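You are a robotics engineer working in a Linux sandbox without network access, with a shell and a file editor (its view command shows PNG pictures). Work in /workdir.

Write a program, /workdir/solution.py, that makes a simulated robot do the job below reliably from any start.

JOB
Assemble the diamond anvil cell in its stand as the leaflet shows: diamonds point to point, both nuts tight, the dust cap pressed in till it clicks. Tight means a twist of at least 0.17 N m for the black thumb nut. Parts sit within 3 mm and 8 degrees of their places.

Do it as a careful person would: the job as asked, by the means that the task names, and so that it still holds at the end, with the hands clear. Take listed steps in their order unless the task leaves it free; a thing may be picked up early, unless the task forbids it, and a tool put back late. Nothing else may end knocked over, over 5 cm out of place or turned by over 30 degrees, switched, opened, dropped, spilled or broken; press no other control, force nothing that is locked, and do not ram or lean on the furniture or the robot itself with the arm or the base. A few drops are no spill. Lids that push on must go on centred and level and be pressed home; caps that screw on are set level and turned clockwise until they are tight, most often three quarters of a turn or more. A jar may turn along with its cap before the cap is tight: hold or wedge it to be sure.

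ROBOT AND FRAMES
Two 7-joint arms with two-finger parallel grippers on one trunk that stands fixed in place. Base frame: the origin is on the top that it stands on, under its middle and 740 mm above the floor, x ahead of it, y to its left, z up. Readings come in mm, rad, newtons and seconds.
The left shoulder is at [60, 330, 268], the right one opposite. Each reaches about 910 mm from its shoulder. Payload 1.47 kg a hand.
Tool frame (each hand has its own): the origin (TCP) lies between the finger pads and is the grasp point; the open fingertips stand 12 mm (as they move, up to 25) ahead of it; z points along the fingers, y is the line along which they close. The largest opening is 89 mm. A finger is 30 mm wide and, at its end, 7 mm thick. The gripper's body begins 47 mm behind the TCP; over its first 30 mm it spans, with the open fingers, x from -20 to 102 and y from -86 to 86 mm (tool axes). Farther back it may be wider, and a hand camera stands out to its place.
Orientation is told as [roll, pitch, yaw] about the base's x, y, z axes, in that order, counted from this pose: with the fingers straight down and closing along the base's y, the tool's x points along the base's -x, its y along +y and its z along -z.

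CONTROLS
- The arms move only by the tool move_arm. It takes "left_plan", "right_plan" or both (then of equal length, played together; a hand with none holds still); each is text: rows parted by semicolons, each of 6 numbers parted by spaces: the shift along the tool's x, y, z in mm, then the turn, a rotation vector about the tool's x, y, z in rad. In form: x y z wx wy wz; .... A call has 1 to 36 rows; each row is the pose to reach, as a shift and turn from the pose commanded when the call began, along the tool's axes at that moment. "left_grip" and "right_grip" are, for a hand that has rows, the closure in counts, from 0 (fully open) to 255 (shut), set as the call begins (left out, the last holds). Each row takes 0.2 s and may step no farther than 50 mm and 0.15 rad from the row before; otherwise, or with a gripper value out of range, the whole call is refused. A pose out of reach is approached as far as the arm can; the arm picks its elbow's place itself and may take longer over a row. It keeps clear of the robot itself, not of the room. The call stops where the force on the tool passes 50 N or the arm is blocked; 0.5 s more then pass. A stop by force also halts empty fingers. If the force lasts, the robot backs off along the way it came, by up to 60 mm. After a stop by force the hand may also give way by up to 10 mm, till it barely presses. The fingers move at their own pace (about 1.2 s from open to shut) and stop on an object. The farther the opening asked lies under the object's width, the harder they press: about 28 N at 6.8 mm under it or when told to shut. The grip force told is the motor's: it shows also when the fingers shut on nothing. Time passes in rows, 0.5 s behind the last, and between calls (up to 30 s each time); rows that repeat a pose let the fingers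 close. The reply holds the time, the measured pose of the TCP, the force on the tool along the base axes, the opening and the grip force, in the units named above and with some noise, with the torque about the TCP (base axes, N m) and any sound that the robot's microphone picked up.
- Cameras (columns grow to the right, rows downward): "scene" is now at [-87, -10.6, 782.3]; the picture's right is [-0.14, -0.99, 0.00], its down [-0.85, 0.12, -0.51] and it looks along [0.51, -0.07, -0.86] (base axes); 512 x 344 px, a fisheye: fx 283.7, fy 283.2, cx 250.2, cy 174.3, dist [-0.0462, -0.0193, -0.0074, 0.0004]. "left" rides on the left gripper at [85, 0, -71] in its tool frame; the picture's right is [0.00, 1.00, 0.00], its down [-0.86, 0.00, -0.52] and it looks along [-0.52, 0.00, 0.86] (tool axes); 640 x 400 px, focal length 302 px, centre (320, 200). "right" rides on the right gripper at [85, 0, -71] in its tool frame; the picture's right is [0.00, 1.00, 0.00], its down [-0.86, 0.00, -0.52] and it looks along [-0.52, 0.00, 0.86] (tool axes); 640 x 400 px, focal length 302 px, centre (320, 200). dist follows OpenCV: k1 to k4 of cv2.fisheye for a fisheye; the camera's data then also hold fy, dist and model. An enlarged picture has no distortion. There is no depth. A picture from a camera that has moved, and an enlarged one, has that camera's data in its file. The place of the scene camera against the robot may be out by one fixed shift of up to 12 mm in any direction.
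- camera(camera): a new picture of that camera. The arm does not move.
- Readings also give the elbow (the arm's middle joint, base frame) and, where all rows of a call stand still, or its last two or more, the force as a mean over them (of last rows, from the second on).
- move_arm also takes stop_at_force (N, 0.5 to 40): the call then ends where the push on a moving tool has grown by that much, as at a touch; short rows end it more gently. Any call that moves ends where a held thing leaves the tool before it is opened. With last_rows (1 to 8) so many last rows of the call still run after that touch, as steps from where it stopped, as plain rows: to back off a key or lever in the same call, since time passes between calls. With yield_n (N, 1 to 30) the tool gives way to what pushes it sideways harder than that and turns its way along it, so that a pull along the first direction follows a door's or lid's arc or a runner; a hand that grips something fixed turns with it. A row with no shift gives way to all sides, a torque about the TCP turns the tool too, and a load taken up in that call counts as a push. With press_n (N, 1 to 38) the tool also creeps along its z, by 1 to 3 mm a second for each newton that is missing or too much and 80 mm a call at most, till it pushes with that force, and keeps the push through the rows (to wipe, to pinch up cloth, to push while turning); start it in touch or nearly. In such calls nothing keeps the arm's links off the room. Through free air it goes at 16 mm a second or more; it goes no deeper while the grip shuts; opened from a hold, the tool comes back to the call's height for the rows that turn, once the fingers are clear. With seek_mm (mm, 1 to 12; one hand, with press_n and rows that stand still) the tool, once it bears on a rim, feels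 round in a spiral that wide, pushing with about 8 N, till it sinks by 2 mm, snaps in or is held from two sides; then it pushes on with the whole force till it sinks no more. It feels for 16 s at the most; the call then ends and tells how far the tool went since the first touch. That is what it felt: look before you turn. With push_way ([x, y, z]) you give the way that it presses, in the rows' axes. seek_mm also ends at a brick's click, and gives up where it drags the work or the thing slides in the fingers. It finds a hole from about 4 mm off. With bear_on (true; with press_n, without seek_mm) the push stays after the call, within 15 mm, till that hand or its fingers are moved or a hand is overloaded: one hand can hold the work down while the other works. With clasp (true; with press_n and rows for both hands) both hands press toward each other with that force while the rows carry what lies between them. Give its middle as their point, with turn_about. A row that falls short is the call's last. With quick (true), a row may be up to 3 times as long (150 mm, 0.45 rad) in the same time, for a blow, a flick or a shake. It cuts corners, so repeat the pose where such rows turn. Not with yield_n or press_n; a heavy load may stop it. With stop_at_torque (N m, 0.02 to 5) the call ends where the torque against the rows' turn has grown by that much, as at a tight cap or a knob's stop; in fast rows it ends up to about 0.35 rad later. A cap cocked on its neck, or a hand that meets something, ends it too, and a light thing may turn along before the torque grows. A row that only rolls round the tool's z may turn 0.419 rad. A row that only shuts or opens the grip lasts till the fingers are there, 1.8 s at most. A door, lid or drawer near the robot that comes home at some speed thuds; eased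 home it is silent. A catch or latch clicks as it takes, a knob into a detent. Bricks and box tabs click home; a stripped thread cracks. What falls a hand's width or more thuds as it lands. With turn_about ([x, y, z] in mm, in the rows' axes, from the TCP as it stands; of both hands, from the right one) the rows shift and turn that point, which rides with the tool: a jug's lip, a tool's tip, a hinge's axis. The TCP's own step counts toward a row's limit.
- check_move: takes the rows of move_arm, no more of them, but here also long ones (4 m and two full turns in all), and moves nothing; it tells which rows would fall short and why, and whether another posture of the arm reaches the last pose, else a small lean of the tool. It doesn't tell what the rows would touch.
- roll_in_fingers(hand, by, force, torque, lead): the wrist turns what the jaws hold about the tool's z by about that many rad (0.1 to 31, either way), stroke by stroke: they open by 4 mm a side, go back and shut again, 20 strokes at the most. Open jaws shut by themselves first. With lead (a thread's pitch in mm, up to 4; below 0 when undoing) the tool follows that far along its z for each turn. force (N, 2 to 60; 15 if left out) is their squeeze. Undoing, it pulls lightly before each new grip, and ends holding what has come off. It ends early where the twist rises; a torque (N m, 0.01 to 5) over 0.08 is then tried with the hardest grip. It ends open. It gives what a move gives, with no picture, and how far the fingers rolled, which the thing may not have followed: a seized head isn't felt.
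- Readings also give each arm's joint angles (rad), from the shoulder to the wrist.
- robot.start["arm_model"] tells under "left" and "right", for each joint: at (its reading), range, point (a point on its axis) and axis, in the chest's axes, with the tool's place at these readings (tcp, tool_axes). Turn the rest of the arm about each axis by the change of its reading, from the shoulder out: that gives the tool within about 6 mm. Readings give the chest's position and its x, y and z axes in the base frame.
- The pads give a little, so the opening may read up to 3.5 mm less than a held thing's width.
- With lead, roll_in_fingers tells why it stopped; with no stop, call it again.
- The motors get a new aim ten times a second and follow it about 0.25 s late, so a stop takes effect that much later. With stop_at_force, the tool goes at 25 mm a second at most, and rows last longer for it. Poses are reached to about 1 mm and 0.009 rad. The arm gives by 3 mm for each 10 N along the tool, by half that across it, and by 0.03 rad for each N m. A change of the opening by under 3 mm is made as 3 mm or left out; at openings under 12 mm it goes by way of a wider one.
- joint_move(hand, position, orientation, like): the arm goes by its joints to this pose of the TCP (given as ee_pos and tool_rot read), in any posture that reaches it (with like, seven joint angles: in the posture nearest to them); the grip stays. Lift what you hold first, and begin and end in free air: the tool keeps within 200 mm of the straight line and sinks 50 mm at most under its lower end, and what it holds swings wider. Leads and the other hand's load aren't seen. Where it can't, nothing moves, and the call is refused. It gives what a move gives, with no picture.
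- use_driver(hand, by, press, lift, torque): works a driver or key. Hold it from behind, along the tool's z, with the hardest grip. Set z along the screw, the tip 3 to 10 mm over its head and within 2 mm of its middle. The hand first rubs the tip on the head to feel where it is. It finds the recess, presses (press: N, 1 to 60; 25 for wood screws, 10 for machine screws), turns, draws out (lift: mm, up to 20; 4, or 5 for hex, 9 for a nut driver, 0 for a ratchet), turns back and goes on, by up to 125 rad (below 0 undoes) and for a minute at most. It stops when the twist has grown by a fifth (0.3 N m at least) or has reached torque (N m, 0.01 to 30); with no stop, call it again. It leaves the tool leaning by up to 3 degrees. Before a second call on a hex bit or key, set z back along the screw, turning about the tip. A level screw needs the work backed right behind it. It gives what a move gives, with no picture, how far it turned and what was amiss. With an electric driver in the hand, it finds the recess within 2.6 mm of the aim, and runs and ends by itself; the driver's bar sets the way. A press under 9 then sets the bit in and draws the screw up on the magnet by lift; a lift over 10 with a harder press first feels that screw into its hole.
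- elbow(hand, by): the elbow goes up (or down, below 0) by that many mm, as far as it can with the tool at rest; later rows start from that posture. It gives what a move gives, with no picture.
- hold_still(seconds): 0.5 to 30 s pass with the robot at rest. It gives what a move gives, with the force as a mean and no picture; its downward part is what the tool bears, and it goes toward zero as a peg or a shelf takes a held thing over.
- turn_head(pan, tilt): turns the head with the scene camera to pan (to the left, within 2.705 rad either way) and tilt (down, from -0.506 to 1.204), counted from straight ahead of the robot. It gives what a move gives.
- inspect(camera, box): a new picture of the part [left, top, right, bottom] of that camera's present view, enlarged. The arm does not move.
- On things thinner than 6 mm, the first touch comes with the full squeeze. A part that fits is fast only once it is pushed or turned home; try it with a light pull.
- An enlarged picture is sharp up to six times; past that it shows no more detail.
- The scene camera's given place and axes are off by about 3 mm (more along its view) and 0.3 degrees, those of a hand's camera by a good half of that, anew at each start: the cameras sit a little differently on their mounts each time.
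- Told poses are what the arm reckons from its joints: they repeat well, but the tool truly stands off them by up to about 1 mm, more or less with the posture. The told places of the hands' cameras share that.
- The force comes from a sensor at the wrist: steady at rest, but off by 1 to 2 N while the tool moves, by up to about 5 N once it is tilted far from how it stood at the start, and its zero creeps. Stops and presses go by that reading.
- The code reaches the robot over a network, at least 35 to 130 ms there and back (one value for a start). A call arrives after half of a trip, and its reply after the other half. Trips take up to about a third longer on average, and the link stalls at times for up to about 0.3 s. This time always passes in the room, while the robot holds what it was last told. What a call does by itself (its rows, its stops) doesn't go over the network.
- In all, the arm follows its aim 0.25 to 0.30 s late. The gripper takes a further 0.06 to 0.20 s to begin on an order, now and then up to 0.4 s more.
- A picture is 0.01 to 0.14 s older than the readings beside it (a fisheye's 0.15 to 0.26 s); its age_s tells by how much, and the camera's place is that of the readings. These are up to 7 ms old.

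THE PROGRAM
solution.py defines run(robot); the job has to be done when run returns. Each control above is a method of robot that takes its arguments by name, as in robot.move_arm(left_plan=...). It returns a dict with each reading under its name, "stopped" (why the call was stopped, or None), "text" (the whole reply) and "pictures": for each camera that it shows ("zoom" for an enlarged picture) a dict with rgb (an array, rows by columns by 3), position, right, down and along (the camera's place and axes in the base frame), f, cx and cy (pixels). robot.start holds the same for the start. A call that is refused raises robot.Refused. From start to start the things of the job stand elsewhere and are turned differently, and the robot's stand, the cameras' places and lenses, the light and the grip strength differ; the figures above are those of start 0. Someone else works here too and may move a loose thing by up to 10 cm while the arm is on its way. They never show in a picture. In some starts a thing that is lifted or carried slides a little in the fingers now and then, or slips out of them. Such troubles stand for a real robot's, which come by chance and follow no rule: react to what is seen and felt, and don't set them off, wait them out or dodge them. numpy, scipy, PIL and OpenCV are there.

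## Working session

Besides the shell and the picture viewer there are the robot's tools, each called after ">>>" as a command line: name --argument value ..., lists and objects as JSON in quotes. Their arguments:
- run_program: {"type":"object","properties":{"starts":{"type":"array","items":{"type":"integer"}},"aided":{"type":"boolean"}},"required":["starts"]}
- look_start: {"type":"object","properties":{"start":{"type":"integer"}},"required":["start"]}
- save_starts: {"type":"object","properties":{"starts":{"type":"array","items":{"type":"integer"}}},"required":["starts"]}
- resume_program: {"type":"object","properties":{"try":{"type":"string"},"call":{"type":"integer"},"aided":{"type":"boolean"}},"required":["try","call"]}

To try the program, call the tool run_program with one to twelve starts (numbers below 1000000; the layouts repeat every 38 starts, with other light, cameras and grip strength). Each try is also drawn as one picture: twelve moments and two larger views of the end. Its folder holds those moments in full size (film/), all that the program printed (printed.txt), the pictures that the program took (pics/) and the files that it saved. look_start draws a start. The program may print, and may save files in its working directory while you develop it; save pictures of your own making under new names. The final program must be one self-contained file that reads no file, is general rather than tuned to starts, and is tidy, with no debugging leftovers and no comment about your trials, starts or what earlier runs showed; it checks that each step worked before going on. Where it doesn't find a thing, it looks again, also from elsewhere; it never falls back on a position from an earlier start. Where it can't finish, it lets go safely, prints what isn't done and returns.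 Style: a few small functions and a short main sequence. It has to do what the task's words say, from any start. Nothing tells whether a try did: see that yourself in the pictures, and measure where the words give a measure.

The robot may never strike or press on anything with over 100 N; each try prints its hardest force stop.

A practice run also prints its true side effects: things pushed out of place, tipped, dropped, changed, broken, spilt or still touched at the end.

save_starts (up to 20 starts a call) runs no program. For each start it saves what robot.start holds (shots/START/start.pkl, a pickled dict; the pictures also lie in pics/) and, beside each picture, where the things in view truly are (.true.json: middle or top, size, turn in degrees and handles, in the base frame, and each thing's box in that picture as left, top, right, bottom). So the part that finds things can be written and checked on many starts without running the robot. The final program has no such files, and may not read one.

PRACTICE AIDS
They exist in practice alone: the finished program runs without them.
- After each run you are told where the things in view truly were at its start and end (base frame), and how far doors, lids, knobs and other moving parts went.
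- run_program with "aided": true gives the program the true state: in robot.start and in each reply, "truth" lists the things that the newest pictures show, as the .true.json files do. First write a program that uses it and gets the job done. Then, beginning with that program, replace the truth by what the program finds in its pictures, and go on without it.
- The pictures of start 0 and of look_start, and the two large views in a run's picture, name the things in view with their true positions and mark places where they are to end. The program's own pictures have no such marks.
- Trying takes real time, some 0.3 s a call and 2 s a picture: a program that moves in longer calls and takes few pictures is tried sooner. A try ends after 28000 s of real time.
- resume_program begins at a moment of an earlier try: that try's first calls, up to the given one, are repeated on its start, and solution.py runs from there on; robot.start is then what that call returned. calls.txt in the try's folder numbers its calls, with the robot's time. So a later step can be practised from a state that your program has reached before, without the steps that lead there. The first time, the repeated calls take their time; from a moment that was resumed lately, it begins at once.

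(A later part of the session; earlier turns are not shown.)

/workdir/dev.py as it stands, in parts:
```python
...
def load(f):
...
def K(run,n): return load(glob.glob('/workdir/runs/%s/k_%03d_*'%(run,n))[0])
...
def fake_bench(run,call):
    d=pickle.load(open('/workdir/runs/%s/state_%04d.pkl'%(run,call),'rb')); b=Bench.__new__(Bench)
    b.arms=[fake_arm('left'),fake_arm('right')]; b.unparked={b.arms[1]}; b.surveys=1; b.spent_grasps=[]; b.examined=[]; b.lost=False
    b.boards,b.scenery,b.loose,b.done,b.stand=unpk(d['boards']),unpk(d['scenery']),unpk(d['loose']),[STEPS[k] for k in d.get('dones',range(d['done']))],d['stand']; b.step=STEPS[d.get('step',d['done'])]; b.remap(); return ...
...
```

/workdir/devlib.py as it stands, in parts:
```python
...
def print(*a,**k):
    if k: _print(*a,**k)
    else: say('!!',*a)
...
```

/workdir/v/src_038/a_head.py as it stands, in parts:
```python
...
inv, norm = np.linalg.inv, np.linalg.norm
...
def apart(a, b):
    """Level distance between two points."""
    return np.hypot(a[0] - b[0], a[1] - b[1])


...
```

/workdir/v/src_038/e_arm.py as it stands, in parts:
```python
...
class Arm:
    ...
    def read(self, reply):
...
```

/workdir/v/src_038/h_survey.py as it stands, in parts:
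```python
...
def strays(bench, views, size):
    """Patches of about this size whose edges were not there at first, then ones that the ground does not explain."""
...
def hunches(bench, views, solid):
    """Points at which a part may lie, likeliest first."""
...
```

```bash
cd /workdir && grep -B14 Traceback runs/042_start120/log.txt | cut -c1-260; echo; echo '### 122'; grep -n -A45 "guide pin: the right arm dropped" runs/042_start122/log.txt | cut -c1-250
```

```text
  examine k106 [302.4 -27.9  93.9] -> NUT [301.9 -27.9  94.3] t1 h0 err [-0.1  0.1  0.3] true t0 | NUT:184/0.76 NUT:184/0.76 NUT:171/0.73
== step 11 NUT call 1040 t 2042.5 real 2581 cpu 296
  examine k107 [ 336.3 -152.    12.9] -> NUT [ 336.6 -152.4   12.4] t90 h96 err [-0.4 -0.4 -0.6] true t90 | NUT:106/0.65 NUT:124/0.70
    take_hold right cost 12.9 [ 341.  -140.5   33.6] lean [-1.6 14.9] yaw -84  hold phi 90 at [-11.4   0.   22. ] w25 direct False 2s
      #1050 move_arm {'stop_at_force': 5} [340.5, -140.0, 33.6] F [0.7, 0.6, 0.6] w 30.8 {}
      #1052 move_arm {'stop_at_force': 40} [347.9, -140.1, 57.9] F [0.5, 0.9, 0.0] w 24.8 {}
    set_down right cost 5.3 [391.7  -7.6  28.2] lean [-60.6 -35. ] yaw 120  1s
      #1062 move_arm {'stop_at_force': 4} [391.8, -7.3, 32.8] F [0.9, -2.4, -2.4] w 24.8 {}
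      #1063 move_arm {'stop_at_force': 3} [392.2, -7.9, 31.7] F [1.2, -2.2, -2.1] w 24.8 {'stopped': 'touch'}
== step 11 NUT call 1065 t 2087.9 real 2632 cpu 301
  examine k108 [400.5 -22.2  12.9] -> NUT [398.9 -18.4   7.8] t1 h0 err [-0.1 -0.4 -0.2] true t0 | NUT:200/0.79 NUT:-69/0.19x
    take_hold right cost -0.5 [398.9 -18.4  30.7] lean [0. 0.] yaw -139  hold phi 0 at [ 0.   0.  22.9] w25 direct True 1s
      #1077 move_arm {'stop_at_force': 5} [399.3, -18.3, 30.6] F [0.4, -0.1, 0.7] w 31.2 {}
      #1079 move_arm {'stop_at_force': 40} [398.9, -18.3, 56.1] F [0.7, -0.2, 0.2] w 21.2 {}
Traceback (most recent call last):

### 122
150:!! guide pin: the right arm dropped
151--- survey PIN call 469 t 866.9 real 1192 cpu 143
152-same k50
153-look round k51
154-  examine k52 [321.5 -27.7  56. ] -> None | PIN:14/0.42x PIN:9/0.39x PIN:-15/0.25x
155-  examine k53 [310 -16  24] -> None | PIN:7/0.39x PIN:5/0.37x PIN:5/0.37x
156-  examine k54 [310 -74  24] -> None | PIN:25/0.50x PIN:40/0.51x PIN:40/0.51x
157-      no: left hand would fall short: row 31, 32, 33, 34, 35 (row 31: the arm would meet the robot's body; short by 27.0 mm and 0.122 rad; another pos
158-      no: left hand would fall short: row 27, 28, 29, 30, 31, 32 (row 27: the arm would meet the robot's body; short by 12.0 mm and 0.052 rad; another
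159-      no: left hand would fall short: row 21, 22, 23, 24, 25, 26, 27, 28, 29 (row 21: the arm would meet the robot's body; short by 15.0 mm and 0.07 r
160-      no: left hand would fall short: row 27, 28, 29, 30, 31, 32, 33, 34, 35 (row 27: the arm would meet the robot's body; short by 14.0 mm and 0.052 
161-  examine k55 [-62  44   7] -> None | PIN:-18/0.23x PIN:-25/0.16x
162-      #532 move_arm {} [-28.4, 75.1, 161.1] F [0.5, -0.2, 0.4] w 88.8 {'left hand out of reach, approached as far as the arm can': "row 4 (row 4: the arm would meet the robot's body; short by 17.0 mm and 0.087 rad)"}
163-      #533 move_arm {} [-27.4, 74.9, 160.2] F [0.5, -0.1, 0.3] w 88.8 {'left hand out of reach, approached as far as the arm can': "row 1 (row 1: the arm would meet the robot's body; short by 15.0 mm and 0.07 rad)"}
164-      #534 move_arm {} [-27.6, 74.8, 160.7] F [0.5, -0.3, 0.3] w 88.8 {'left hand out of reach, approached as far as the arm can': "row 1 (row 1: the arm would meet the robot's body; short by 21.0 mm and 0.105 rad)"}
165-      #535 move_arm {} [-27.6, 74.8, 160.7] F [0.4, -0.3, 0.4] w 88.8 {'left hand out of reach, approached as far as the arm can': "row 1 (row 1: the arm would meet the robot's body; short by 22.0 mm and 0.105 rad)"}
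166-!! guide pin: the left arm fell short
167--- survey PIN call 536 t 1004.9 real 1387 cpu 180
168-      #537 move_arm {} [-21.2, 81.1, 174.2] F [0.6, -0.5, 0.5] w 88.8 {'left hand out of reach, approached as far as the arm can': "row 4 (row 4: the arm would meet the robot's body; short by 17.0 mm and 0.087 rad)"}
169-      #538 move_arm {} [-21.3, 81.0, 174.2] F [0.7, -0.4, 0.4] w 88.8 {'left hand out of reach, approached as far as the arm can': "row 1 (row 1: the arm would meet the robot's body; short by 17.0 mm and 0.087 rad)"}
170-      #539 move_arm {} [-21.3, 81.1, 174.2] F [0.5, -0.2, 0.4] w 88.8 {'left hand out of reach, approached as far as the arm can': "row 1 (row 1: the arm would meet the robot's body; short by 23.0 mm and 0.122 rad)"}
171-      #540 move_arm {} [-21.3, 81.1, 174.2] F [0.6, -0.5, 0.4] w 88.8 {'left hand out of reach, approached as far as the arm can': "row 1 (row 1: the arm would meet the robot's body; short by 23.0 mm and 0.122 rad)"}
172-!! guide pin: the left arm fell short
173--- survey PIN call 541 t 1010.6 real 1393 cpu 180
174-      #542 move_arm {} [-21.7, 81.0, 172.6] F [0.3, -0.3, 0.5] w 88.8 {'left hand out of reach, approached as far as the arm can': "row 4 (row 4: the arm would meet the robot's body; short by 17.0 mm and 0.087 rad)"}
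175-      #543 move_arm {} [-22.1, 81.0, 172.6] F [0.4, -0.4, 0.5] w 88.8 {'left hand out of reach, approached as far as the arm can': "row 1 (row 1: the arm would meet the robot's body; short by 17.0 mm and 0.087 rad)"}
176-      #544 move_arm {} [-22.1, 81.0, 172.6] F [0.3, -0.3, 0.4] w 88.8 {'left hand out of reach, approached as far as the arm can': "row 1 (row 1: the arm would meet the robot's body; short by 23.0 mm and 0.122 rad)"}
177-      #545 move_arm {} [-22.1, 81.0, 172.6] F [0.3, -0.2, 0.3] w 88.8 {'left hand out of reach, approached as far as the arm can': "row 1 (row 1: the arm would meet the robot's body; short by 23.0 mm and 0.122 rad)"}
178-!! guide pin: the left arm fell short
179--- survey PIN call 546 t 1016.4 real 1398 cpu 180
180-      #548 move_arm {} [-21.3, 80.2, 173.3] F [-0.1, 0.0, 0.4] w 88.8 {'left hand out of reach, approached as far as the arm can': "row 4 (row 4: the arm would meet the robot's body; short by 17.0 mm and 0.087 rad)"}
181-      #549 move_arm {} [-21.4, 80.4, 173.5] F [0.4, -0.2, 0.5] w 88.8 {'left hand out of reach, approached as far as the arm can': "row 1 (row 1: the arm would meet the robot's body; short by 17.0 mm and 0.087 rad)"}
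182-      #550 move_arm {} [-21.4, 80.5, 173.4] F [0.4, -0.2, 0.6] w 88.8 {'left hand out of reach, approached as far as the arm can': "row 1 (row 1: the arm would meet the robot's body; short by 22.0 mm and 0.122 rad)"}
183-      #551 move_arm {} [-21.4, 80.5, 173.4] F [0.3, -0.2, 0.5] w 88.8 {'left hand out of reach, approached as far as the arm can': "row 1 (row 1: the arm would meet the robot's body; short by 23.0 mm and 0.122 rad)"}
184-!! guide pin: the left arm fell short
185--- survey PIN call 552 t 1023.2 real 1405 cpu 180
186-      #553 move_arm {} [-21.5, 81.7, 173.2] F [0.6, -0.2, 0.3] w 88.8 {'left hand out of reach, approached as far as the arm can': "row 4 (row 4: the arm would meet the robot's body; short by 17.0 mm and 0.087 rad)"}
187-      #554 move_arm {} [-21.8, 81.7, 173.3] F [0.5, 0.0, 0.3] w 88.8 {'left hand out of reach, approached as far as the arm can': "row 1 (row 1: the arm would meet the robot's body; short by 17.0 mm and 0.087 rad)"}
188-      #555 move_arm {} [-21.7, 81.7, 173.2] F [0.4, -0.2, 0.3] w 88.8 {'left hand out of reach, approached as far as the arm can': "row 1 (row 1: the arm would meet the robot's body; short by 23.0 mm and 0.122 rad)"}
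189-      #556 move_arm {} [-21.7, 81.7, 173.2] F [0.6, -0.2, 0.3] w 88.8 {'left hand out of reach, approached as far as the arm can': "row 1 (row 1: the arm would meet the robot's body; short by 23.0 mm and 0.122 rad)"}
190-!! guide pin: the left arm fell short
191--- survey PIN call 557 t 1028.8 real 1410 cpu 180
192-      #558 move_arm {} [-21.0, 81.1, 172.1] F [0.7, -0.2, 0.5] w 88.8 {'left hand out of reach, approached as far as the arm can': "row 4 (row 4: the arm would meet the robot's body; short by 17.0 mm and 0.087 rad)"}
193-      #559 move_arm {} [-20.4, 80.7, 172.1] F [0.6, -0.2, 0.6] w 88.8 {'left hand out of reach, approached as far as the arm can': "row 1 (row 1: the arm would meet the robot's body; short by 15.0 mm and 0.07 rad)"}
194-      #560 move_arm {} [-20.5, 80.7, 172.2] F [0.6, -0.1, 0.5] w 88.8 {'left hand out of reach, approached as far as the arm can': "row 1 (row 1: the arm would meet the robot's body; short by 22.0 mm and 0.105 rad)"}
195-      #561 move_arm {} [-20.5, 80.7, 172.2] F [0.5, -0.1, 0.7] w 88.8 {'left hand out of reach, approached as far as the arm can': "row 1 (row 1: the arm would meet the robot's body; short by 23.0 mm and 0.122 rad)"}
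```

```bash
cd /workdir && for s in 123 125; do echo "### $s"; grep -A400 "guide pin: the right arm dropped" runs/042_start$s/log.txt | grep -v "ANVIL\|look round\|same k\|survey\|== step" | cut -c1-200 | head -34; done
```

```text
### 123
!! guide pin: the right arm dropped
  examine k53 [339.9 -72.6  56. ] -> None | PIN:6/0.42x PIN:22/0.49x PIN:-9/0.29x
  examine k54 [318   0   7] -> PIN [318.    3.6   2.6] t90 h-19 err [ 2.  -1.4 -1.4] true t90 | PIN:3/0.37x PIN:90/0.75
  examine k56 [318.    3.6   2.6] -> PIN [316.1   4.8   4. ] t90 h-19 err [ 0.1 -0.2  0. ] true t90 | PIN:3/0.37x PIN:105/0.79 PIN:94/0.75
    take_hold right cost 39.5 [285.8  15.1  25.7] lean [-14.4 -42.6] yaw 161  hold phi 45 at [ 7.3  0.  38. ] w8 direct True 4s
      #547 move_arm {'stop_at_force': 5} [285.8, 16.0, 36.6] F [1.1, -1.1, 2.5] w 13.6 {'stopped': 'touch'}
!! guide pin: the fingers did not get down to it
  examine k59 [340.2 -72.5  56. ] -> None | PIN:9/0.44x PIN:34/0.51x PIN:-7/0.30x
  examine k60 [318   0   7] -> PIN [316.1   4.5   3.8] t91 h-19 err [ 0.1 -0.5 -0.2] true t90 | PIN:5/0.38x PIN:107/0.80
  examine k62 [316.1   4.5   3.8] -> PIN [316.2   4.5   3.2] t89 h-18 err [ 0.2 -0.5 -0.8] true t90 | PIN:5/0.37x PIN:101/0.78 PIN:99/0.77
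    take_hold right cost 42.1 [310.2   6.4  26.6] lean [ -4.7 -14.2] yaw -18  hold phi 75 at [-0.   0.  24.2] w8 direct True 4s
      #606 move_arm {'stop_at_force': 5} [309.7, 6.5, 36.4] F [0.8, -0.5, 2.3] w 13.9 {'stopped': 'touch'}
!! guide pin: the fingers did not get down to it
  examine k65 [339.7 -72.8  56. ] -> None | PIN:10/0.43x PIN:23/0.45x PIN:-11/0.27x
  examine k66 [318   0   7] -> PIN [316.3   4.9   4.4] t90 h-19 err [ 0.3 -0.1  0.4] true t90 | PIN:4/0.37x PIN:103/0.78
  examine k68 [316.3   4.9   4.4] -> PIN [316.1   4.6   4. ] t90 h161 err [ 0.1 -0.4 -0. ] true t90 | PIN:4/0.37x PIN:105/0.79 PIN:104/0.79
    take_hold right cost 42.1 [324.    8.3  26.5] lean [-9.  19.1] yaw 159  hold phi 75 at [-0.   0.  24.2] w8 direct True 3s
      #663 move_arm {'stop_at_force': 5} [324.5, 11.1, 37.4] F [0.5, -0.6, 0.6] w 13.9 {'stopped': 'touch'}
!! guide pin: the fingers did not get down to it
  examine k71 [340.  -72.5  56. ] -> None | PIN:6/0.40x PIN:-5/0.33x PIN:-8/0.29x
  examine k72 [316   0   7] -> PIN [316.1   4.5   3.4] t90 h161 err [ 0.1 -0.5 -0.6] true t90 | PIN:3/0.37x PIN:72/0.65
  examine k74 [316.1   4.5   3.4] -> PIN [316.3   4.8   4.2] t90 h161 err [ 0.3 -0.2  0.2] true t90 | PIN:3/0.37x PIN:93/0.74 PIN:95/0.75
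    take_hold right cost 42.3 [307.2  14.4  27.4] lean [-18.7  -9.7] yaw -17  hold phi 75 at [-5.   0.  26.2] w8 direct True 4s
      #720 move_arm {'stop_at_force': 5} [308.3, 17.3, 38.4] F [0.7, -1.2, 3.1] w 13.9 {'stopped': 'touch'}
!! guide pin: the fingers did not get down to it
  examine k77 [339.9 -72.5  56. ] -> None | PIN:5/0.40x PIN:22/0.48x PIN:0/0.35x
  examine k78 [318   0   7] -> PIN [316.3   4.6   3.6] t89 h-18 err [ 0.3 -0.4 -0.4] true t90 | PIN:-0/0.35x PIN:99/0.76
  examine k80 [316.3   4.6   3.6] -> PIN [316.2   4.7   3.8] t90 h161 err [ 0.2 -0.3 -0.2] true t90 | PIN:-0/0.35x PIN:104/0.79 PIN:100/0.77
    take_hold right cost 43.1 [325.9  13.8  24. ] lean [-22.7  24.3] yaw 157  hold phi 75 at [-0.   0.  24.2] w8 direct True 3s
      #780 move_arm {'stop_at_force': 5} [328.1, 22.1, 38.2] F [0.0, -0.2, 2.5] w 13.3 {'stopped': 'touch'}
!! guide pin: the fingers did not get down to it
  examine k83 [339.8 -72.8  56. ] -> None | PIN:9/0.44x PIN:4/0.37x PIN:-4/0.32x
  examine k84 [320   0   7] -> PIN [316.2   4.6   3.3] t91 h162 err [ 0.2 -0.4 -0.7] true t90 | PIN:7/0.39x PIN:94/0.75
  examine k86 [316.2   4.6   3.3] -> PIN [316.2   4.4   3.2] t91 h162 err [ 0.2 -0.6 -0.8] true t90 | PIN:6/0.39x PIN:86/0.73 PIN:91/0.73
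### 125
!! guide pin: the right arm dropped
  examine k48 [287.8 -34.3  56. ] -> None | PIN:12/0.47x PIN:36/0.77x PIN:-8/0.30x
  examine k49 [400 -48   7] -> PIN [399.7 -56.7   4.2] t89 h-96 err [-2.3 -0.7  0.2] true t90 | PIN:13/0.42x PIN:112/0.81
  stand k51 [-1.  -1.7  0.1] 0.38
  examine k52 [399.7 -56.7   4.2] -> PIN [399.8 -56.7   4.1] t89 h-96 err [-2.2 -0.7  0.1] true t90 | PIN:17/0.46x PIN:119/0.84 PIN:119/0.84 PIN:119/0.84
    take_hold right cost 37.1 [385.7 -55.2  28.5] lean [ -3.2 -29.8] yaw 174  hold phi 90 at [ 0.  -0.  28.2] w60 direct False 1s
      #447 move_arm {'stop_at_force': 5} [385.5, -55.0, 28.4] F [0.4, 0.5, -1.2] w 65.6 {}
!! guide pin: the fingers did not close on it
  examine k55 [287.9 -34.3  56. ] -> None | PIN:7/0.42x PIN:32/0.79x PIN:-16/0.24x
  examine k56 [398 -52   7] -> PIN [400.3 -56.7   4. ] t89 h-96 err [-2.7 -0.7 -0. ] true t90 | PIN:20/0.45x PIN:113/0.82
  examine k58 [400.3 -56.7   4. ] -> PIN [400.5 -56.8   3.9] t89 h-96 err [-2.5 -0.8 -0.1] true t90 | PIN:16/0.44x PIN:118/0.84 PIN:118/0.84 PIN:118/0.84
    take_hold right cost 44.2 [386.5 -55.2  28.3] lean [ -3.3 -29.8] yaw 174  hold phi 90 at [ 0.  -0.  28.2] w60 direct False 1s
      #508 move_arm {'stop_at_force': 5} [386.9, -56.2, 28.2] F [0.2, 0.8, -1.0] w 65.6 {}
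!! guide pin: the fingers did not close on it
  examine k61 [287.6 -34.3  56. ] -> None | PIN:14/0.49x PIN:24/0.65x PIN:-12/0.27x
  examine k62 [400 -50   7] -> PIN [400.6 -56.9   3.8] t91 h84 err [-2.4 -0.9 -0.2] true t90 | PIN:7/0.39x PIN:116/0.83
  examine k64 [400.6 -56.9   3.8] -> PIN [400.5 -56.7   4.2] t89 h-96 err [-2.5 -0.7  0.2] true t90 | PIN:19/0.45x PIN:116/0.83 PIN:116/0.83 PIN:115/0.82
    take_hold right cost 50.2 [386.5 -55.3  28.6] lean [ -3.2 -29.8] yaw 174  hold phi 90 at [ 0.  -0.  28.2] w60 direct False 1s
      #568 move_arm {'stop_at_force': 5} [386.4, -55.2, 28.0] F [0.1, 0.4, -1.1] w 65.6 {}
!! guide pin: the fingers did not close on it
  examine k67 [287.7 -34.2  56. ] -> None | PIN:12/0.47x PIN:31/0.49x PIN:-6/0.31x
  examine k68 [400 -50   7] -> PIN [400.8 -57.1   3.7] t89 h-96 err [-2.2 -1.1 -0.3] true t90 | PIN:11/0.42x PIN:120/0.85
  stand k70 [-0.7 -1.7  0.1] 0.36
  examine k71 [400.8 -57.1   3.7] -> PIN [400.8 -57.1   3.4] t89 h-96 err [-2.2 -1.1 -0.6] true t90 | PIN:10/0.41x PIN:111/0.81 PIN:111/0.81 PIN:112/0.81
    take_hold right cost 59.3 [386.7 -55.6  27.8] lean [ -3.2 -29.8] yaw 174  hold phi 90 at [ 0.  -0.  28.2] w60 direct False 1s
      #634 move_arm {'stop_at_force': 5} [387.3, -55.8, 27.8] F [0.2, 0.9, -1.1] w 66.0 {}
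!! guide pin: the fingers did not close on it
  examine k74 [287.6 -34.   56. ] -> None | PIN:13/0.47x PIN:34/0.51x PIN:-9/0.28x
  examine k75 [400 -52   7] -> PIN [400.6 -56.7   4.2] t89 h-96 err [-2.4 -0.7  0.2] true t90 | PIN:10/0.40x PIN:121/0.85
  stand k77 [-0.7 -1.8  0.1] 0.57
  examine k78 [400.6 -56.7   4.2] -> PIN [400.7 -56.9   4. ] t91 h84 err [-2.3 -0.9 -0. ] true t90 | PIN:8/0.39x PIN:123/0.85 PIN:123/0.85 PIN:123/0.85
    take_hold right cost 61.2 [394.7 -56.2  26.2] lean [0. 0.] yaw -6  hold phi 90 at [-6.  -0.  22.2] w60 direct False 1s
      #700 move_arm {'stop_at_force': 5} [395.1, -56.3, 27.2] F [-0.6, 0.2, -0.3] w 66.0 {'stopped': 'touch'}
!! guide pin: the fingers did not close on it
```

```bash
cd /workdir && export OMP_NUM_THREADS=1; cat kv2.py; for s in 124; do echo "### $s"; grep -A400 "guide pin: the right arm dropped" runs/042_start$s/log.txt | grep -v "ANVIL\|look round\|same k\|survey\|== step\|None |" | cut -c1-180 | head -30; done; echo '### 118';  grep -A400 "drilled platen: the left arm dropped" runs/042_start118/log.txt | grep -v "ANVIL\|PIN\|look round\|same k\|survey\|== step\|None |" | cut -c1-180 | head -24; echo '### 117';  grep -A400 "drilled platen: the left arm dropped" runs/042_start117/log.txt | grep -v "ANVIL\|PIN\|look round\|same k\|survey\|== step\|None |" | cut -c1-180 | head -24
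```

```text
# usage: kv2.py RUN start:n ... : raw kept views
from dev import *
ims=[]
for a in sys.argv[2:]:
    s,n=a.split(':'); d=K(sys.argv[1]+'_start'+s,int(n))
    for v in d['views']: ims.append(draw(v,[],gamma=.7)[:,110:530])
mont(ims,'v/a.png',4,1)
### 124
!! guide pin: the right arm dropped
  examine k54 [ 470 -122    7] -> PIN [ 481.3 -120.2    4.4] t90 h-94 err [ 2.3 -0.2  0.4] true t90 | PIN:-6/0.32x PIN:108/0.79
  examine k56 [ 362.9 -237.3   38.3] -> PIN [ 363.1 -237.1   38.1] t0 h0 err [ 0.1 -0.1  0.1] true t0 | PIN:81/0.91 PIN:81/0.91 PIN:81/0.91
    take_hold right cost -0.3 [ 363.1 -237.1   81.3] lean [0. 0.] yaw -161  hold phi 0 at [ 0.   0.  43.2] w8 direct True 2s
      #500 move_arm {'stop_at_force': 5} [363.4, -237.2, 81.4] F [-0.7, -0.9, 0.3] w 14.0 {}
      #502 move_arm {'stop_at_force': 40} [363.3, -237.4, 107.1] F [-0.5, -0.9, 0.3] w 8.1 {}
    insert right cost -0.1 [284.  -64.9  95.3] lean [0.2 0.1] yaw -125  0s
    insert right cost 4.2 [ 301.4 -132.   120. ] lean [-0.  0.] yaw -125  0s
  in hand k57 [ 0.   0.1 -0.1] [ 0.2  0.4 -0. ] err [ 0.5  0.3 -0.2] true t0 PIN:42/0.88
  stand k58 [ 0.3  1.1 -0. ] -0.27
    insert right cost 0.0 [284.2 -63.6  95.1] lean [-0.2  0.2] yaw -125  0s
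      #510 move_arm {'stop_at_force': 4} [284.8, -63.6, 95.3] F [-0.8, -0.9, 1.2] w 8.1 {'stopped': 'touch'}
  examine k59 [284.8 -64.2  52.2] -> PIN [284.1 -64.9  52.8] t0 h-0 err [0.1 0.1 0.8] true t0 | PIN:71/0.81 PIN:71/0.81 PIN:69/0.80
!! guide pin: it is not in sight
      no: right hand would fall short: row 15, 16, 17, 18 (row 15: the arm would meet the robot's body; short by 6.0 mm and 0.017 rad; another posture
      no: left hand would fall short: row 27, 28, 29, 30, 31, 32 (row 27: the arm would meet the robot's body; short by 19.0 mm and 0.087 rad; another
      no: left hand would fall short: row 16, 17, 18 (row 16: the arm would meet the robot's body; short by 36.0 mm and 0.157 rad; another posture of 
      no: left hand would fall short: row 21, 22, 23, 24, 25, 26, 27, 28, 29 (row 21: the arm would meet the robot's body; short by 19.0 mm and 0.087 
    look left cost 15.7 [-102.8   89.5  211.9] lean [-14.7  -8.9] yaw -59  0s
      no: right hand would fall short: row 29, 30, 31, 32, 33, 34, 35 (row 29: the arm would meet the robot's body; short by 4.0 mm and 0.017 rad; ano
      no: left hand would fall short: row 21, 22, 23, 24, 25, 26, 27, 28, 29 (row 21: the arm would meet the robot's body; short by 18.0 mm and 0.07 r
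      no: left hand would fall short: row 27, 28, 29, 30, 31, 32 (row 27: the arm would meet the robot's body; short by 19.0 mm and 0.087 rad; another
    look left cost 19.4 [-72.8  65.  162.4] lean [-17.   -2.5] yaw -82  0s
!! guide pin: it is not in sight
  examine k72 [ 472 -124    7] -> PIN [ 481.3 -120.2    4.5] t90 h-94 err [ 2.3 -0.2  0.5] true t90 | PIN:4/0.37x PIN:69/0.63
  examine k74 [283.6 -65.   52. ] -> PIN [284.  -64.7  52.5] t0 h1 err [-0.   0.3  0.5] true t0 | PIN:84/0.89 PIN:84/0.89 PIN:80/0.87
  examine k75 [ 481.3 -120.2    4.5] -> PIN [ 479.1 -119.8    4.4] t90 h86 err [0.1 0.2 0.4] true t90 | PIN:-2/0.34x PIN:119/0.82 PIN:119/0.82 PIN:26/0.45x
    take_hold right cost 36.3 [ 463.5 -118.8   28.5] lean [ -2.8 -44.9] yaw 176  hold phi 90 at [-6.  -0.  28.2] w60 direct False 1s
      #676 move_arm {'stop_at_force': 5} [463.8, -119.5, 28.4] F [-1.0, -0.8, 0.9] w 66.9 {}
!! guide pin: the fingers did not close on it
### 118
!! drilled platen: the left arm dropped
  examine k95 [275.  -22.5   4. ] -> DRILLED [274.6 -22.2   0.6] t0 h1 err [ 0.6 -0.2  0.6] true t0 | STUDDED:198/0.56 DRILLED:401/0.95 STUDDED:198/0.56 DRILLED:401/0.95
  examine k99 [274.6 -22.2   0.6] -> DRILLED [274.5 -21.9   0.7] t0 h1 err [0.5 0.1 0.7] true t0 | DRILLED:397/0.95 DRILLED:397/0.95 DRILLED:397/0.95 DRILLED:397/0.95
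!! drilled platen: there is no room for the hand
  examine k103 [275. -20.   0.] -> DRILLED [274.3 -22.4   0.3] t0 h1 err [ 0.3 -0.4  0.3] true t0 | STUDDED:51/0.41x DRILLED:344/0.87 STUDDED:51/0.41x DRILLED:344/0.87 STUDDED:167/
  examine k107 [274.3 -22.4   0.3] -> DRILLED [274.5 -22.4   0.1] t0 h1 err [ 0.5 -0.4  0.1] true t0 | DRILLED:372/0.91 DRILLED:372/0.91 DRILLED:372/0.91 DRILLED:372/0.91
!! drilled platen: there is no room for the hand
  examine k111 [275.  -22.5   4. ] -> DRILLED [274.5 -22.3   0.4] t0 h1 err [ 0.5 -0.3  0.4] true t0 | STUDDED:193/0.56 DRILLED:397/0.95 STUDDED:190/0.55 DRILLED:396/0.95
  examine k115 [274.5 -22.3   0.4] -> DRILLED [274.4 -22.5   0.3] t0 h1 err [ 0.4 -0.4  0.3] true t0 | DRILLED:393/0.94 DRILLED:393/0.94 DRILLED:393/0.94 DRILLED:393/0.94
!! drilled platen: there is no room for the hand
  examine k119 [275.  -22.5   4. ] -> DRILLED [274.3 -22.5   0.3] t0 h1 err [ 0.3 -0.4  0.3] true t0 | STUDDED:185/0.55 DRILLED:382/0.92 STUDDED:185/0.55 DRILLED:382/0.92
  examine k123 [274.3 -22.5   0.3] -> DRILLED [274.4 -22.3   0.4] t0 h1 err [ 0.4 -0.3  0.4] true t0 | DRILLED:384/0.93 DRILLED:384/0.93 DRILLED:384/0.93 DRILLED:384/0.93
!! drilled platen: there is no room for the hand
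  examine k127 [275.  -22.5   4. ] -> DRILLED [274.4 -22.2   0.2] t0 h1 err [ 0.4 -0.2  0.2] true t0 | STUDDED:146/0.51x DRILLED:368/0.90 STUDDED:163/0.53 DRILLED:368/0.90
  examine k131 [274.4 -22.2   0.2] -> DRILLED [274.4 -22.3   0.4] t0 h1 err [ 0.4 -0.3  0.4] true t0 | DRILLED:394/0.94 DRILLED:394/0.94 DRILLED:394/0.94 DRILLED:394/0.94
!! drilled platen: there is no room for the hand
  examine k135 [275.  -22.5   0. ] -> DRILLED [274.3 -22.4   0.1] t0 h1 err [ 0.4 -0.3  0.1] true t0 | STUDDED:179/0.55 STUDDED:179/0.55 DRILLED:373/0.91 STUDDED:180/0.55 DRILLED:3
  examine k139 [274.3 -22.4   0.1] -> DRILLED [274.4 -22.3   0.2] t0 h1 err [ 0.5 -0.3  0.2] true t0 | DRILLED:362/0.90 DRILLED:362/0.90 DRILLED:362/0.90 DRILLED:362/0.90
!! drilled platen: there is no room for the hand
  examine k143 [275.  -22.5   4. ] -> DRILLED [274.4 -22.4   0.1] t0 h1 err [ 0.4 -0.4  0.1] true t0 | STUDDED:147/0.51x DRILLED:393/0.94 STUDDED:186/0.55 DRILLED:393/0.94
  examine k147 [274.4 -22.4   0.1] -> DRILLED [274.5 -22.6   0.2] t0 h1 err [ 0.5 -0.5  0.2] true t0 | DRILLED:381/0.92 DRILLED:381/0.92 DRILLED:381/0.92 DRILLED:381/0.92
!! drilled platen: there is no room for the hand
  examine k151 [275.  -22.5   4. ] -> DRILLED [274.3 -22.4  -0.1] t0 h1 err [ 0.3 -0.4 -0.1] true t0 | STUDDED:184/0.55 DRILLED:381/0.92 STUDDED:182/0.55 DRILLED:381/0.92
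  examine k155 [274.3 -22.4  -0.1] -> DRILLED [274.3 -22.5  -0.1] t0 h1 err [ 0.3 -0.5 -0.1] true t0 | DRILLED:347/0.87 DRILLED:347/0.87 DRILLED:347/0.87 DRILLED:347/0.87
### 117
!! drilled platen: the left arm dropped
  examine k70 [280.   47.5   4. ] -> DRILLED [280.4  48.5   3.9] t5 h-104 err [-0.7 -1.  -0.1] true t5 | STUDDED:115/0.47x DRILLED:374/0.91 STUDDED:141/0.50x DRILLED:374/0.91
  examine k74 [280.4  48.5   3.9] -> DRILLED [280.3  48.6   4. ] t5 h-103 err [-0.9 -1.  -0. ] true t5 | DRILLED:391/0.93 DRILLED:391/0.93 DRILLED:391/0.93
    take_hold left cost 37.8 [279.5  45.5  34. ] lean [-23.7   7.7] yaw -107  hold phi 30 at [15.5  0.  25.9] w48 direct True 0s
      #648 move_arm {'stop_at_force': 5} [280.8, 45.2, 45.8] F [-1.2, 1.3, 3.0] w 53.9 {'stopped': 'touch'}
!! drilled platen: the fingers did not get down to it
  examine k78 [280.   47.5   4. ] -> DRILLED [280.1  48.6   3.9] t5 h-102 err [-1.  -1.  -0.1] true t5 | STUDDED:135/0.50x DRILLED:366/0.90 STUDDED:137/0.50x DRILLED:366/0.90
  examine k82 [280.1  48.6   3.9] -> DRILLED [280.2  48.3   4. ] t5 h-103 err [-0.9 -1.2 -0. ] true t5 | DRILLED:381/0.92 DRILLED:381/0.92 DRILLED:381/0.92
    take_hold left cost 37.9 [282.7  55.9  31.1] lean [-9.4  3.2] yaw -107  hold phi 15 at [-3.2  0.  28.1] w48 direct True 0s
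      #720 move_arm {'stop_at_force': 5} [283.3, 56.1, 43.1] F [-0.7, 1.7, 3.1] w 53.9 {'stopped': 'touch'}
!! drilled platen: the fingers did not get down to it
  examine k86 [280.   47.5   4. ] -> DRILLED [280.2  48.5   3.8] t5 h-102 err [-0.9 -1.  -0.2] true t5 | STUDDED:115/0.48x DRILLED:362/0.89 STUDDED:145/0.51x DRILLED:362/0.89
  examine k90 [280.2  48.5   3.8] -> DRILLED [280.4  48.5   4.1] t5 h-103 err [-0.8 -1.1  0.1] true t5 | DRILLED:383/0.92 DRILLED:383/0.92 DRILLED:383/0.92
    take_hold left cost 37.8 [280.4  48.   32.8] lean [-23.7   7.7] yaw 73  hold phi 30 at [-12.5   0.   25.9] w48 direct True 0s
      #792 move_arm {'stop_at_force': 5} [280.4, 47.1, 46.0] F [-0.6, 0.9, 2.1] w 53.9 {'stopped': 'touch'}
!! drilled platen: the fingers did not get down to it
  examine k94 [280.   47.5   4. ] -> DRILLED [280.5  48.7   4.1] t5 h-103 err [-0.7 -0.9  0.1] true t5 | STUDDED:143/0.51x DRILLED:377/0.91 STUDDED:144/0.51x DRILLED:377/0.91
  examine k98 [280.5  48.7   4.1] -> DRILLED [280.5  48.4   4.2] t5 h-106 err [-0.6 -1.1  0.2] true t5 | DRILLED:355/0.88 DRILLED:355/0.88 DRILLED:355/0.88
    take_hold left cost 38.0 [282.9  56.   31.3] lean [-9.5  3.1] yaw 73  hold phi 15 at [ 3.2  0.  28.1] w48 direct True 1s
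      #863 move_arm {'stop_at_force': 5} [283.6, 56.1, 43.2] F [-1.1, 1.1, 2.7] w 53.9 {'stopped': 'touch'}
!! drilled platen: the fingers did not get down to it
  examine k102 [280.   47.5   4. ] -> DRILLED [280.3  48.4   3.9] t5 h-103 err [-0.8 -1.1 -0.1] true t5 | STUDDED:123/0.48x DRILLED:368/0.90 STUDDED:142/0.50x DRILLED:368/0.90
  examine k106 [280.3  48.4   3.9] -> DRILLED [280.2  48.5   3.9] t5 h-103 err [-0.9 -1.1 -0.1] true t5 | DRILLED:373/0.91 DRILLED:373/0.91 DRILLED:373/0.91
    take_hold left cost 39.5 [282.4  54.9  33.8] lean [-38.   12.1] yaw 73  hold phi 45 at [-13.9   0.   27.3] w48 direct True 0s
```

```bash
cd /workdir && export OMP_NUM_THREADS=1; python3 kv2.py 042 123:56 125:52 117:74 118:99
```

```text
(no output)
```

View /workdir/v/a.png

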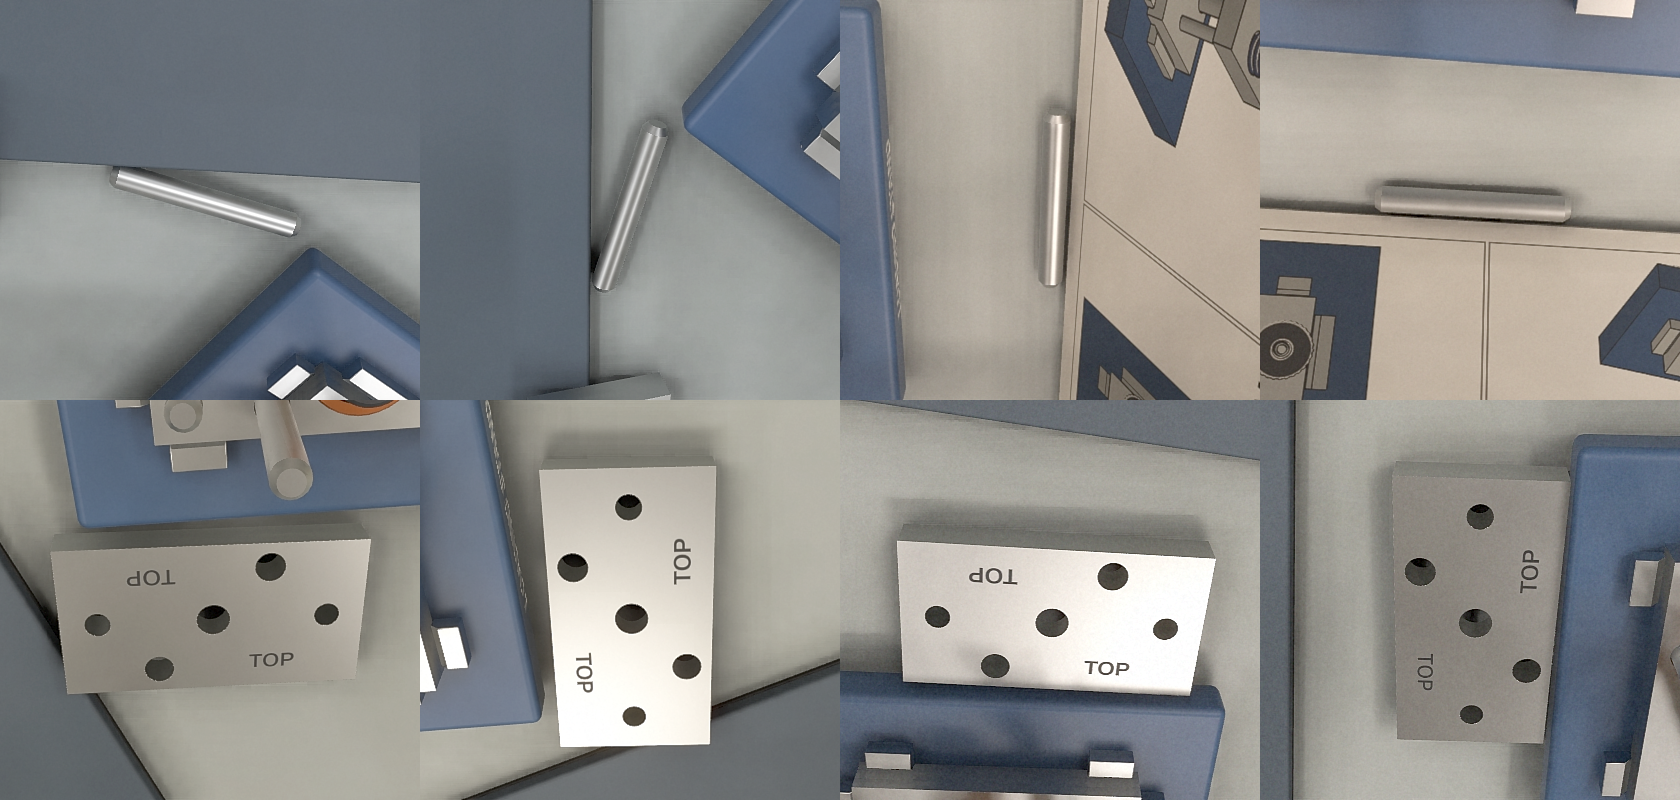

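```bash
cd /workdir && export OMP_NUM_THREADS=1 OPENBLAS_NUM_THREADS=1; cat src/a_head.py src/b_solid.py | sed -n 1,225p; cat > t47.py <<'E'
from dev import *
import re
def cases(pat='042'):
    out=[]
    for f in sorted(glob.glob('runs/%s_*/log.txt'%pat)):
        run=f.split('/')[1]; L=open(f).read().split('\n')
        for i,l in enumerate(L):
            if l.startswith('!!') and ('dropped' in l or 'left the tool' in l or 'slipped' in l):
                m=re.match(r'-- survey (\w+) call (\d+)',L[i+1])
                if not m: continue
                j=next(j for j in range(i,len(L)) if L[j].startswith('same k')); n=int(L[j][6:])
                st=pickle.load(open('runs/%s/state_%04d.pkl'%(run,int(m[2])),'rb'))
                at=None
                for x in L[j:]:
                    q=re.match(r'  examine k\d+ \[.*?\] -> %s \[(.*?)\] t(\d+) .*err \[(.*?)\]'%m[1],x)
                    if q:
                        p=np.array(q[1].split(),float)
                        if norm(np.array(q[3].split(),float))<6 and all(norm(p-T[:3,3])>6 for _,T in st['loose']) and (apart(p,st['stand'][:3,3])>30): at=p; break
                if at is not None: out.append((run,int(m[2]),n,m[1],at,int(q[2])))
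    return out
def rank(H,at,r): return next((k+1 for k,p in enumerate(H) if apart(p,at)<r),0)
if __name__=='__main__':
  for run,call,n,name,at,t in cases():
    if name in('STUDDED','DRILLED'): continue
    b=fake_bench(run,call); b.first_views=K(run,1)['views']; res=[]
    for k in n,n+1:
        d=K(run,k)
        for v,w in zip(b.first_views,d['views']): v.arm=w.arm
        r=24 if name=='PIN' else 11
        new,odd=strays(b,d['views'],60 if name=='PIN' else 24)
        res.append((rank(new,at,r),rank(odd,at,r),0 if name=='PIN' else rank(list(hunches(b,d['views'],globals()[name])),at,r)))
    print(run[9:],n,name,at,t,res,flush=True)
E
python3 t47.py
```

```text
"""Assemble the diamond anvil cell in its loading stand, in the leaflet's order.

Every thing is found by fitting a model of its edges to pictures from the hand cameras.
Lengths are in mm, angles in rad; a pose is a 4 x 4 matrix in the base frame.
"""
import copy
import re
from collections import namedtuple
from functools import lru_cache
from itertools import islice, product

import cv2
import numpy as np
from scipy import ndimage
from scipy.spatial.transform import Rotation

PI = np.pi
UP = np.array([0.0, 0.0, 1.0])
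SIDES, CORNERS = (1, -1), ((1, 1), (1, -1), (-1, 1), (-1, -1))
inv, norm = np.linalg.inv, np.linalg.norm


class Trouble(Exception):
    """A step did not work out as planned."""


# ---------------------------------------------------------------- geometry

def pose(at=(0, 0, 0), turn=(0, 0, 0)):
    """The pose with this origin and this rotation vector."""
    T = np.eye(4)
    T[:3, :3] = Rotation.from_rotvec(turn).as_matrix()
    T[:3, 3] = at
    return T


def spin(angle):
    return pose(turn=(0, 0, angle))


def shifted(T, by):
    return pose(by) @ T


def moved_to(T, at):
    return shifted(T, np.asarray(at) - T[:3, 3])


def along(T, by):
    return T @ pose((0, 0, by))


def apply(T, points):
    return np.asarray(points) @ T[:3, :3].T + T[:3, 3]


def rotvec(T):
    return Rotation.from_matrix(T[:3, :3]).as_rotvec()


def unit(v):
    return v / np.maximum(np.linalg.norm(v, axis=-1, keepdims=True), 1e-9)


def wrap(angle, period=2 * PI):
    return (angle + period / 2) % period - period / 2


def heading(v):
    return np.arctan2(v[1], v[0])


def tilt(T):
    return np.arccos(np.clip(T[2, 2], -1, 1))


def apart(a, b):
    """Level distance between two points."""
    return np.hypot(a[0] - b[0], a[1] - b[1])


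def between(A, B):
    """How far two poses are apart, with a turn counted as the way that it moves a point 150 mm off."""
    return norm((A - B)[:3, 3]) + 150 * norm(rotvec(inv(A) @ B))


def leaning(angle, toward):
    """The rotation that leans the z axis by an angle toward a heading."""
    return pose(turn=angle * np.array([-np.sin(toward), np.cos(toward), 0]))


def leanings(angles, spacing):
    """Rotations that spread the z axis evenly over the cones of these angles."""
    return [leaning(a, h) for a in angles
            for h in np.linspace(0, 2 * PI, max(1, round(2 * PI * np.sin(a) / spacing)), endpoint=False)]


def grid(centre, half, cell):
    """Points on the level plane through centre; rows run along x, columns along y."""
    n = round(half / cell)
    return np.moveaxis(np.mgrid[-n:n + 1, -n:n + 1, :1][..., 0], 0, -1) * cell + centre


def disc(radius):
    return (np.hypot(*np.mgrid[-radius:radius + 1, -radius:radius + 1]) < radius + 0.5).astype(np.uint8)


def peaks(values, points, count, spacing):
    """The highest values on a grid of points, with their points, some way apart."""
    found = []
    for _ in range(count):
        at = np.unravel_index(values.argmax(), values.shape)
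        found.append((values[at], points[at]))
        values = np.where(norm((points - points[at])[..., :2], axis=-1) < spacing, -np.inf, values)
    return found


FLIP = pose(turn=(0, PI, 0))


# ---------------------------------------------------------------- shapes

ALONG = (np.arange(8) + 0.5) / 8


def line(a, b, piece=12):
    """A straight edge as pieces of eight points each."""
    n = int(np.ceil(norm(np.subtract(b, a)) / piece - 0.25)) or 1
    return np.add(a, ((np.arange(n)[:, None] + ALONG) / n)[..., None] * np.subtract(b, a))


def circle(x, y, z, r):
    n = 16 if r > 6.2 else 8
    a = (np.arange(n)[:, None] + ALONG) * 2 * PI / n
    return np.stack([x + r * np.cos(a), y + r * np.sin(a), z + 0 * a], -1)


def rectangle(x, y, z, dx, dy):
    c = [(x - dx, y - dy, z), (x + dx, y - dy, z), (x + dx, y + dy, z), (x - dx, y + dy, z)]
    return np.concatenate([line(c[i - 1], c[i]) for i in range(4)])


def skin(blocks, spacing):
    """Points on the faces of blocks."""
    points = []
    for x, y, dx, dy, foot, top in blocks:
        spans = (x - dx, x + dx), (y - dy, y + dy), (foot, top)
        p = np.stack(np.meshgrid(*[np.linspace(a, b, int((b - a) / spacing) + 2) for a, b in spans]), -1)
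        points.append(p[~ndimage.binary_erosion(np.ones(p.shape[:3]))])
    return np.concatenate(points)


class Solid:
    """Turned pieces (x, y, outline of r and z), blocks (x, y, half x, half y, foot, top) and marks on them."""

    def __init__(self, turned=(), blocks=(), marks=()):
        self.turned = [(x, y, np.array(o, float)) for x, y, o in turned]
        self.blocks = list(blocks)
        edges = list(marks) + [circle(x, y, z, r) for x, y, o in self.turned for r, z in o if r > 0]
        edges += [rectangle(x, y, top, dx, dy) for x, y, dx, dy, _, top in blocks]
        self.creases = np.concatenate(edges)
        self.pieces = [np.concatenate([circle(x, y, z, r)[:, 0] for r, z in o]) for x, y, o in self.turned]
        self.pieces += [np.array([(x + s * dx, y + t * dy, z) for s, t in CORNERS for z in ends])
                        for x, y, dx, dy, *ends in blocks]
        self.face = self.blocks[0][5] if blocks else 0
        self.sections = [self.section(o) for _, _, o in self.turned]

    @staticmethod
    def section(outline):
        """The filled outline on a grid of 0.1 mm, a little shrunk, and the height of its first row."""
        foot = outline[:, 1].min() - 0.5
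        cells = np.round((outline - (0, foot)) * 10).astype(np.int32)
        grid = cv2.fillPoly(np.zeros(cells.max(0)[::-1] + 5, np.uint8), [cells], 1)
        return cv2.erode(grid, np.ones((5, 5), np.uint8)) > 0, foot

    def contains(self, p):
        hit = np.zeros(p.shape[:-1], bool)
        for (x, y, _), (grid, foot) in zip(self.turned, self.sections):
            r = np.minimum(np.hypot(p[..., 0] - x, p[..., 1] - y) * 10 + 0.5, grid.shape[1] - 1)
            hit |= grid[np.clip((p[..., 2] - foot) * 10 + 0.5, 0, len(grid) - 1).astype(int), r.astype(int)]
        for x, y, dx, dy, foot, top in self.blocks:
            hit |= (abs(p - (x, y, (foot + top) / 2)) < (dx - 0.15, dy - 0.15, (top - foot) / 2 - 0.15)).all(-1)
        return hit

    def hides(self, points, eye, depths=np.geomspace(0.4, 30, 16)):
        return self.contains(points[:, None] + depths[:, None] * unit(eye - points)[:, None]).any(1)

    def edges(self, eye):
        """The pieces of edge that show from a point of view."""
        edges = [self.creases]
        for x, y, outline in self.turned:
            for (r, top), (r2, foot) in zip(outline, outline[1:]):
                if r == r2 and top - foot > 3:
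                    half = np.arccos(min(1, r / max(apart(eye, (x, y)), 1e-6)))
                    for a in heading(eye - (x, y, 0)) + np.array([half, -half]):
                        at = (x + r * np.cos(a), y + r * np.sin(a))
                        edges.append(line((*at, foot), (*at, top), 6))
        edges = np.concatenate(edges)
        return edges[~self.hides(edges[:, [1, 6]].reshape(-1, 3), eye).reshape(-1, 2).any(1)]


class Thing:
    """A solid at a pose."""

    def __init__(self, solid, T):
        self.solid, self.pose = solid, T

    @property
    def at(self):
        return self.pose[:3, 3]

    def pieces(self, grown=0):
        return [apply(self.pose, p + grown * unit(p - p.mean(0))) for p in self.solid.pieces]

    def points(self, grown=0):
        return np.concatenate(self.pieces(grown))

    def box(self):
        """Points all over the box round a part."""
        low, high = (end(np.concatenate(self.solid.pieces), 0) for end in (np.min, np.max))
        return apply(self.pose, skin([(0, 0, *high[:2], low[2], high[2])], 10))
114 41 PIN [404.7 -54.4   4.3] 90 [(1, 1, 0), (1, 1, 0)]
114 61 PIN [ 393.  -149.    30.7] 0 [(3, 0, 0), (2, 5, 0)]
114 93 SPRING [ 237.8 -141.1    7.2] 91 [(1, 1, 1), (1, 1, 1)]
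115 20 ROCKER [ 282.2 -132.2   11.1] 44 [(1, 1, 1), (0, 1, 1)]
115 34 GASKET [ 267.7 -122.6    7.2] 180 [(1, 1, 1), (1, 1, 1)]
115 48 PIN [ 331.5 -127.2   30.2] 0 [(0, 0, 0), (0, 0, 0)]
115 58 PIN [ 331.5 -127.2   30.2] 0 [(2, 5, 0), (2, 6, 0)]
115 86 PIN [ 371.1 -150.6   38.1] 0 [(3, 0, 0), (0, 0, 0)]
115 97 PIN [ 371.7 -150.3   37.8] 0 [(3, 0, 0), (3, 0, 0)]
115 112 SPRING [ 357.6 -231.9   12.4] 180 [(1, 1, 1), (1, 1, 1)]
115 130 NUT [318.6 -82.8   7.5] 180 [(1, 1, 1), (1, 1, 1)]
115 142 NUT [361.6 140.9  18.7] 45 [(1, 1, 1), (1, 1, 1)]
115 147 NUT [368.5 105.2  16.1] 179 [(1, 1, 1), (1, 1, 1)]
115 160 CAP [343.  -83.2   9. ] 180 [(1, 1, 1), (1, 1, 1)]
116 33 GASKET [ 181.  -209.4   15.1] 0 [(1, 1, 1), (1, 1, 1)]
116 53 PIN [ 300.  -129.8    3.7] 91 [(1, 1, 0), (1, 1, 0)]
116 71 SPRING [ 361.9 -330.5    4.5] 0 [(1, 1, 1), (1, 1, 1)]
116 84 NUT [ 320.7 -100.4    7.4] 180 [(1, 1, 1), (1, 1, 1)]
116 93 NUT [292.  -32.3   7.8] 179 [(1, 1, 1), (1, 1, 1)]
116 98 NUT [320.1  75.7  15.7] 179 [(1, 1, 1), (1, 1, 1)]
116 112 CAP [224.2  92.9  17.4] 90 [(1, 1, 1), (1, 1, 1)]
117 30 ROCKER [272.9 -10.1   6. ] 0 [(1, 1, 1), (1, 1, 1)]
117 52 PIN [349.4 -83.4  30.3] 0 [(3, 4, 0), (3, 0, 0)]
117 151 CAP [ 288.7 -148.1   16.8] 49 [(1, 1, 1), (1, 1, 1)]
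118 51 ANVIL [ 265.7 -236.3   17.2] 164 [(1, 1, 1), (2, 1, 1)]
118 65 PIN [ 328.6 -265.2   38.1] 0 [(0, 0, 0), (0, 0, 0)]
118 80 PIN [ 338.9 -162.3   30.3] 0 [(2, 4, 0), (2, 4, 0)]
119 25 ROCKER [ 233.6 -211.2   12. ] 90 [(1, 1, 1), (1, 1, 1)]
119 40 GASKET [ 301.2 -339.1   15.5] 0 [(0, 1, 1), (0, 1, 1)]
119 56 PIN [ 413.9 -205.6    4.3] 90 [(1, 1, 0), (1, 1, 0)]
119 78 SPRING [ 282.3 -171.4   27.3] 90 [(2, 0, 1), (2, 0, 1)]
119 102 CAP [ 262.1 -259.3   17.9] 90 [(1, 1, 1), (1, 1, 1)]
120 32 ANVIL [ 286.9 -118.9    7.2] 0 [(1, 1, 1), (1, 1, 1)]
120 39 ANVIL [386.8   1.5   8.7] 90 [(1, 1, 1), (1, 1, 1)]
120 52 PIN [206.5  33.2   9.3] 100 [(1, 1, 0), (1, 1, 0)]
120 62 PIN [ 369.3 -198.3   12. ] 90 [(1, 1, 0), (1, 1, 0)]
120 89 SPRING [382.4  72.5   7.4] 90 [(1, 1, 1), (1, 4, 1)]
120 99 NUT [ 336.3 -152.    12.9] 90 [(1, 1, 1), (1, 1, 1)]
121 25 ROCKER [ 262.  -140.6   10.1] 29 [(1, 1, 1), (1, 1, 1)]
121 35 ANVIL [ 280.3 -279.6   16.6] 90 [(1, 1, 1), (1, 1, 1)]
121 54 PIN [ 366.1 -178.8   12.4] 90 [(1, 1, 0), (1, 1, 0)]
121 79 SPRING [ 404.6 -145.9    8.5] 90 [(3, 5, 1), (2, 5, 1)]
121 99 NUT [ 338.7 -189.3   15.8] 1 [(1, 1, 1), (1, 1, 1)]
122 25 ROCKER [ 293.5 -198.7   13.7] 0 [(1, 1, 1), (1, 1, 1)]
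123 37 ANVIL [ 310.9 -251.7   16.1] 90 [(1, 1, 1), (1, 1, 1)]
123 51 PIN [318.    3.6   2.6] 90 [(1, 1, 0), (1, 1, 0)]
124 50 PIN [ 481.3 -120.2    4.4] 90 [(1, 0, 0), (2, 0, 0)]
125 46 PIN [399.7 -56.7   4.2] 89 [(1, 0, 0), (1, 0, 0)]
```

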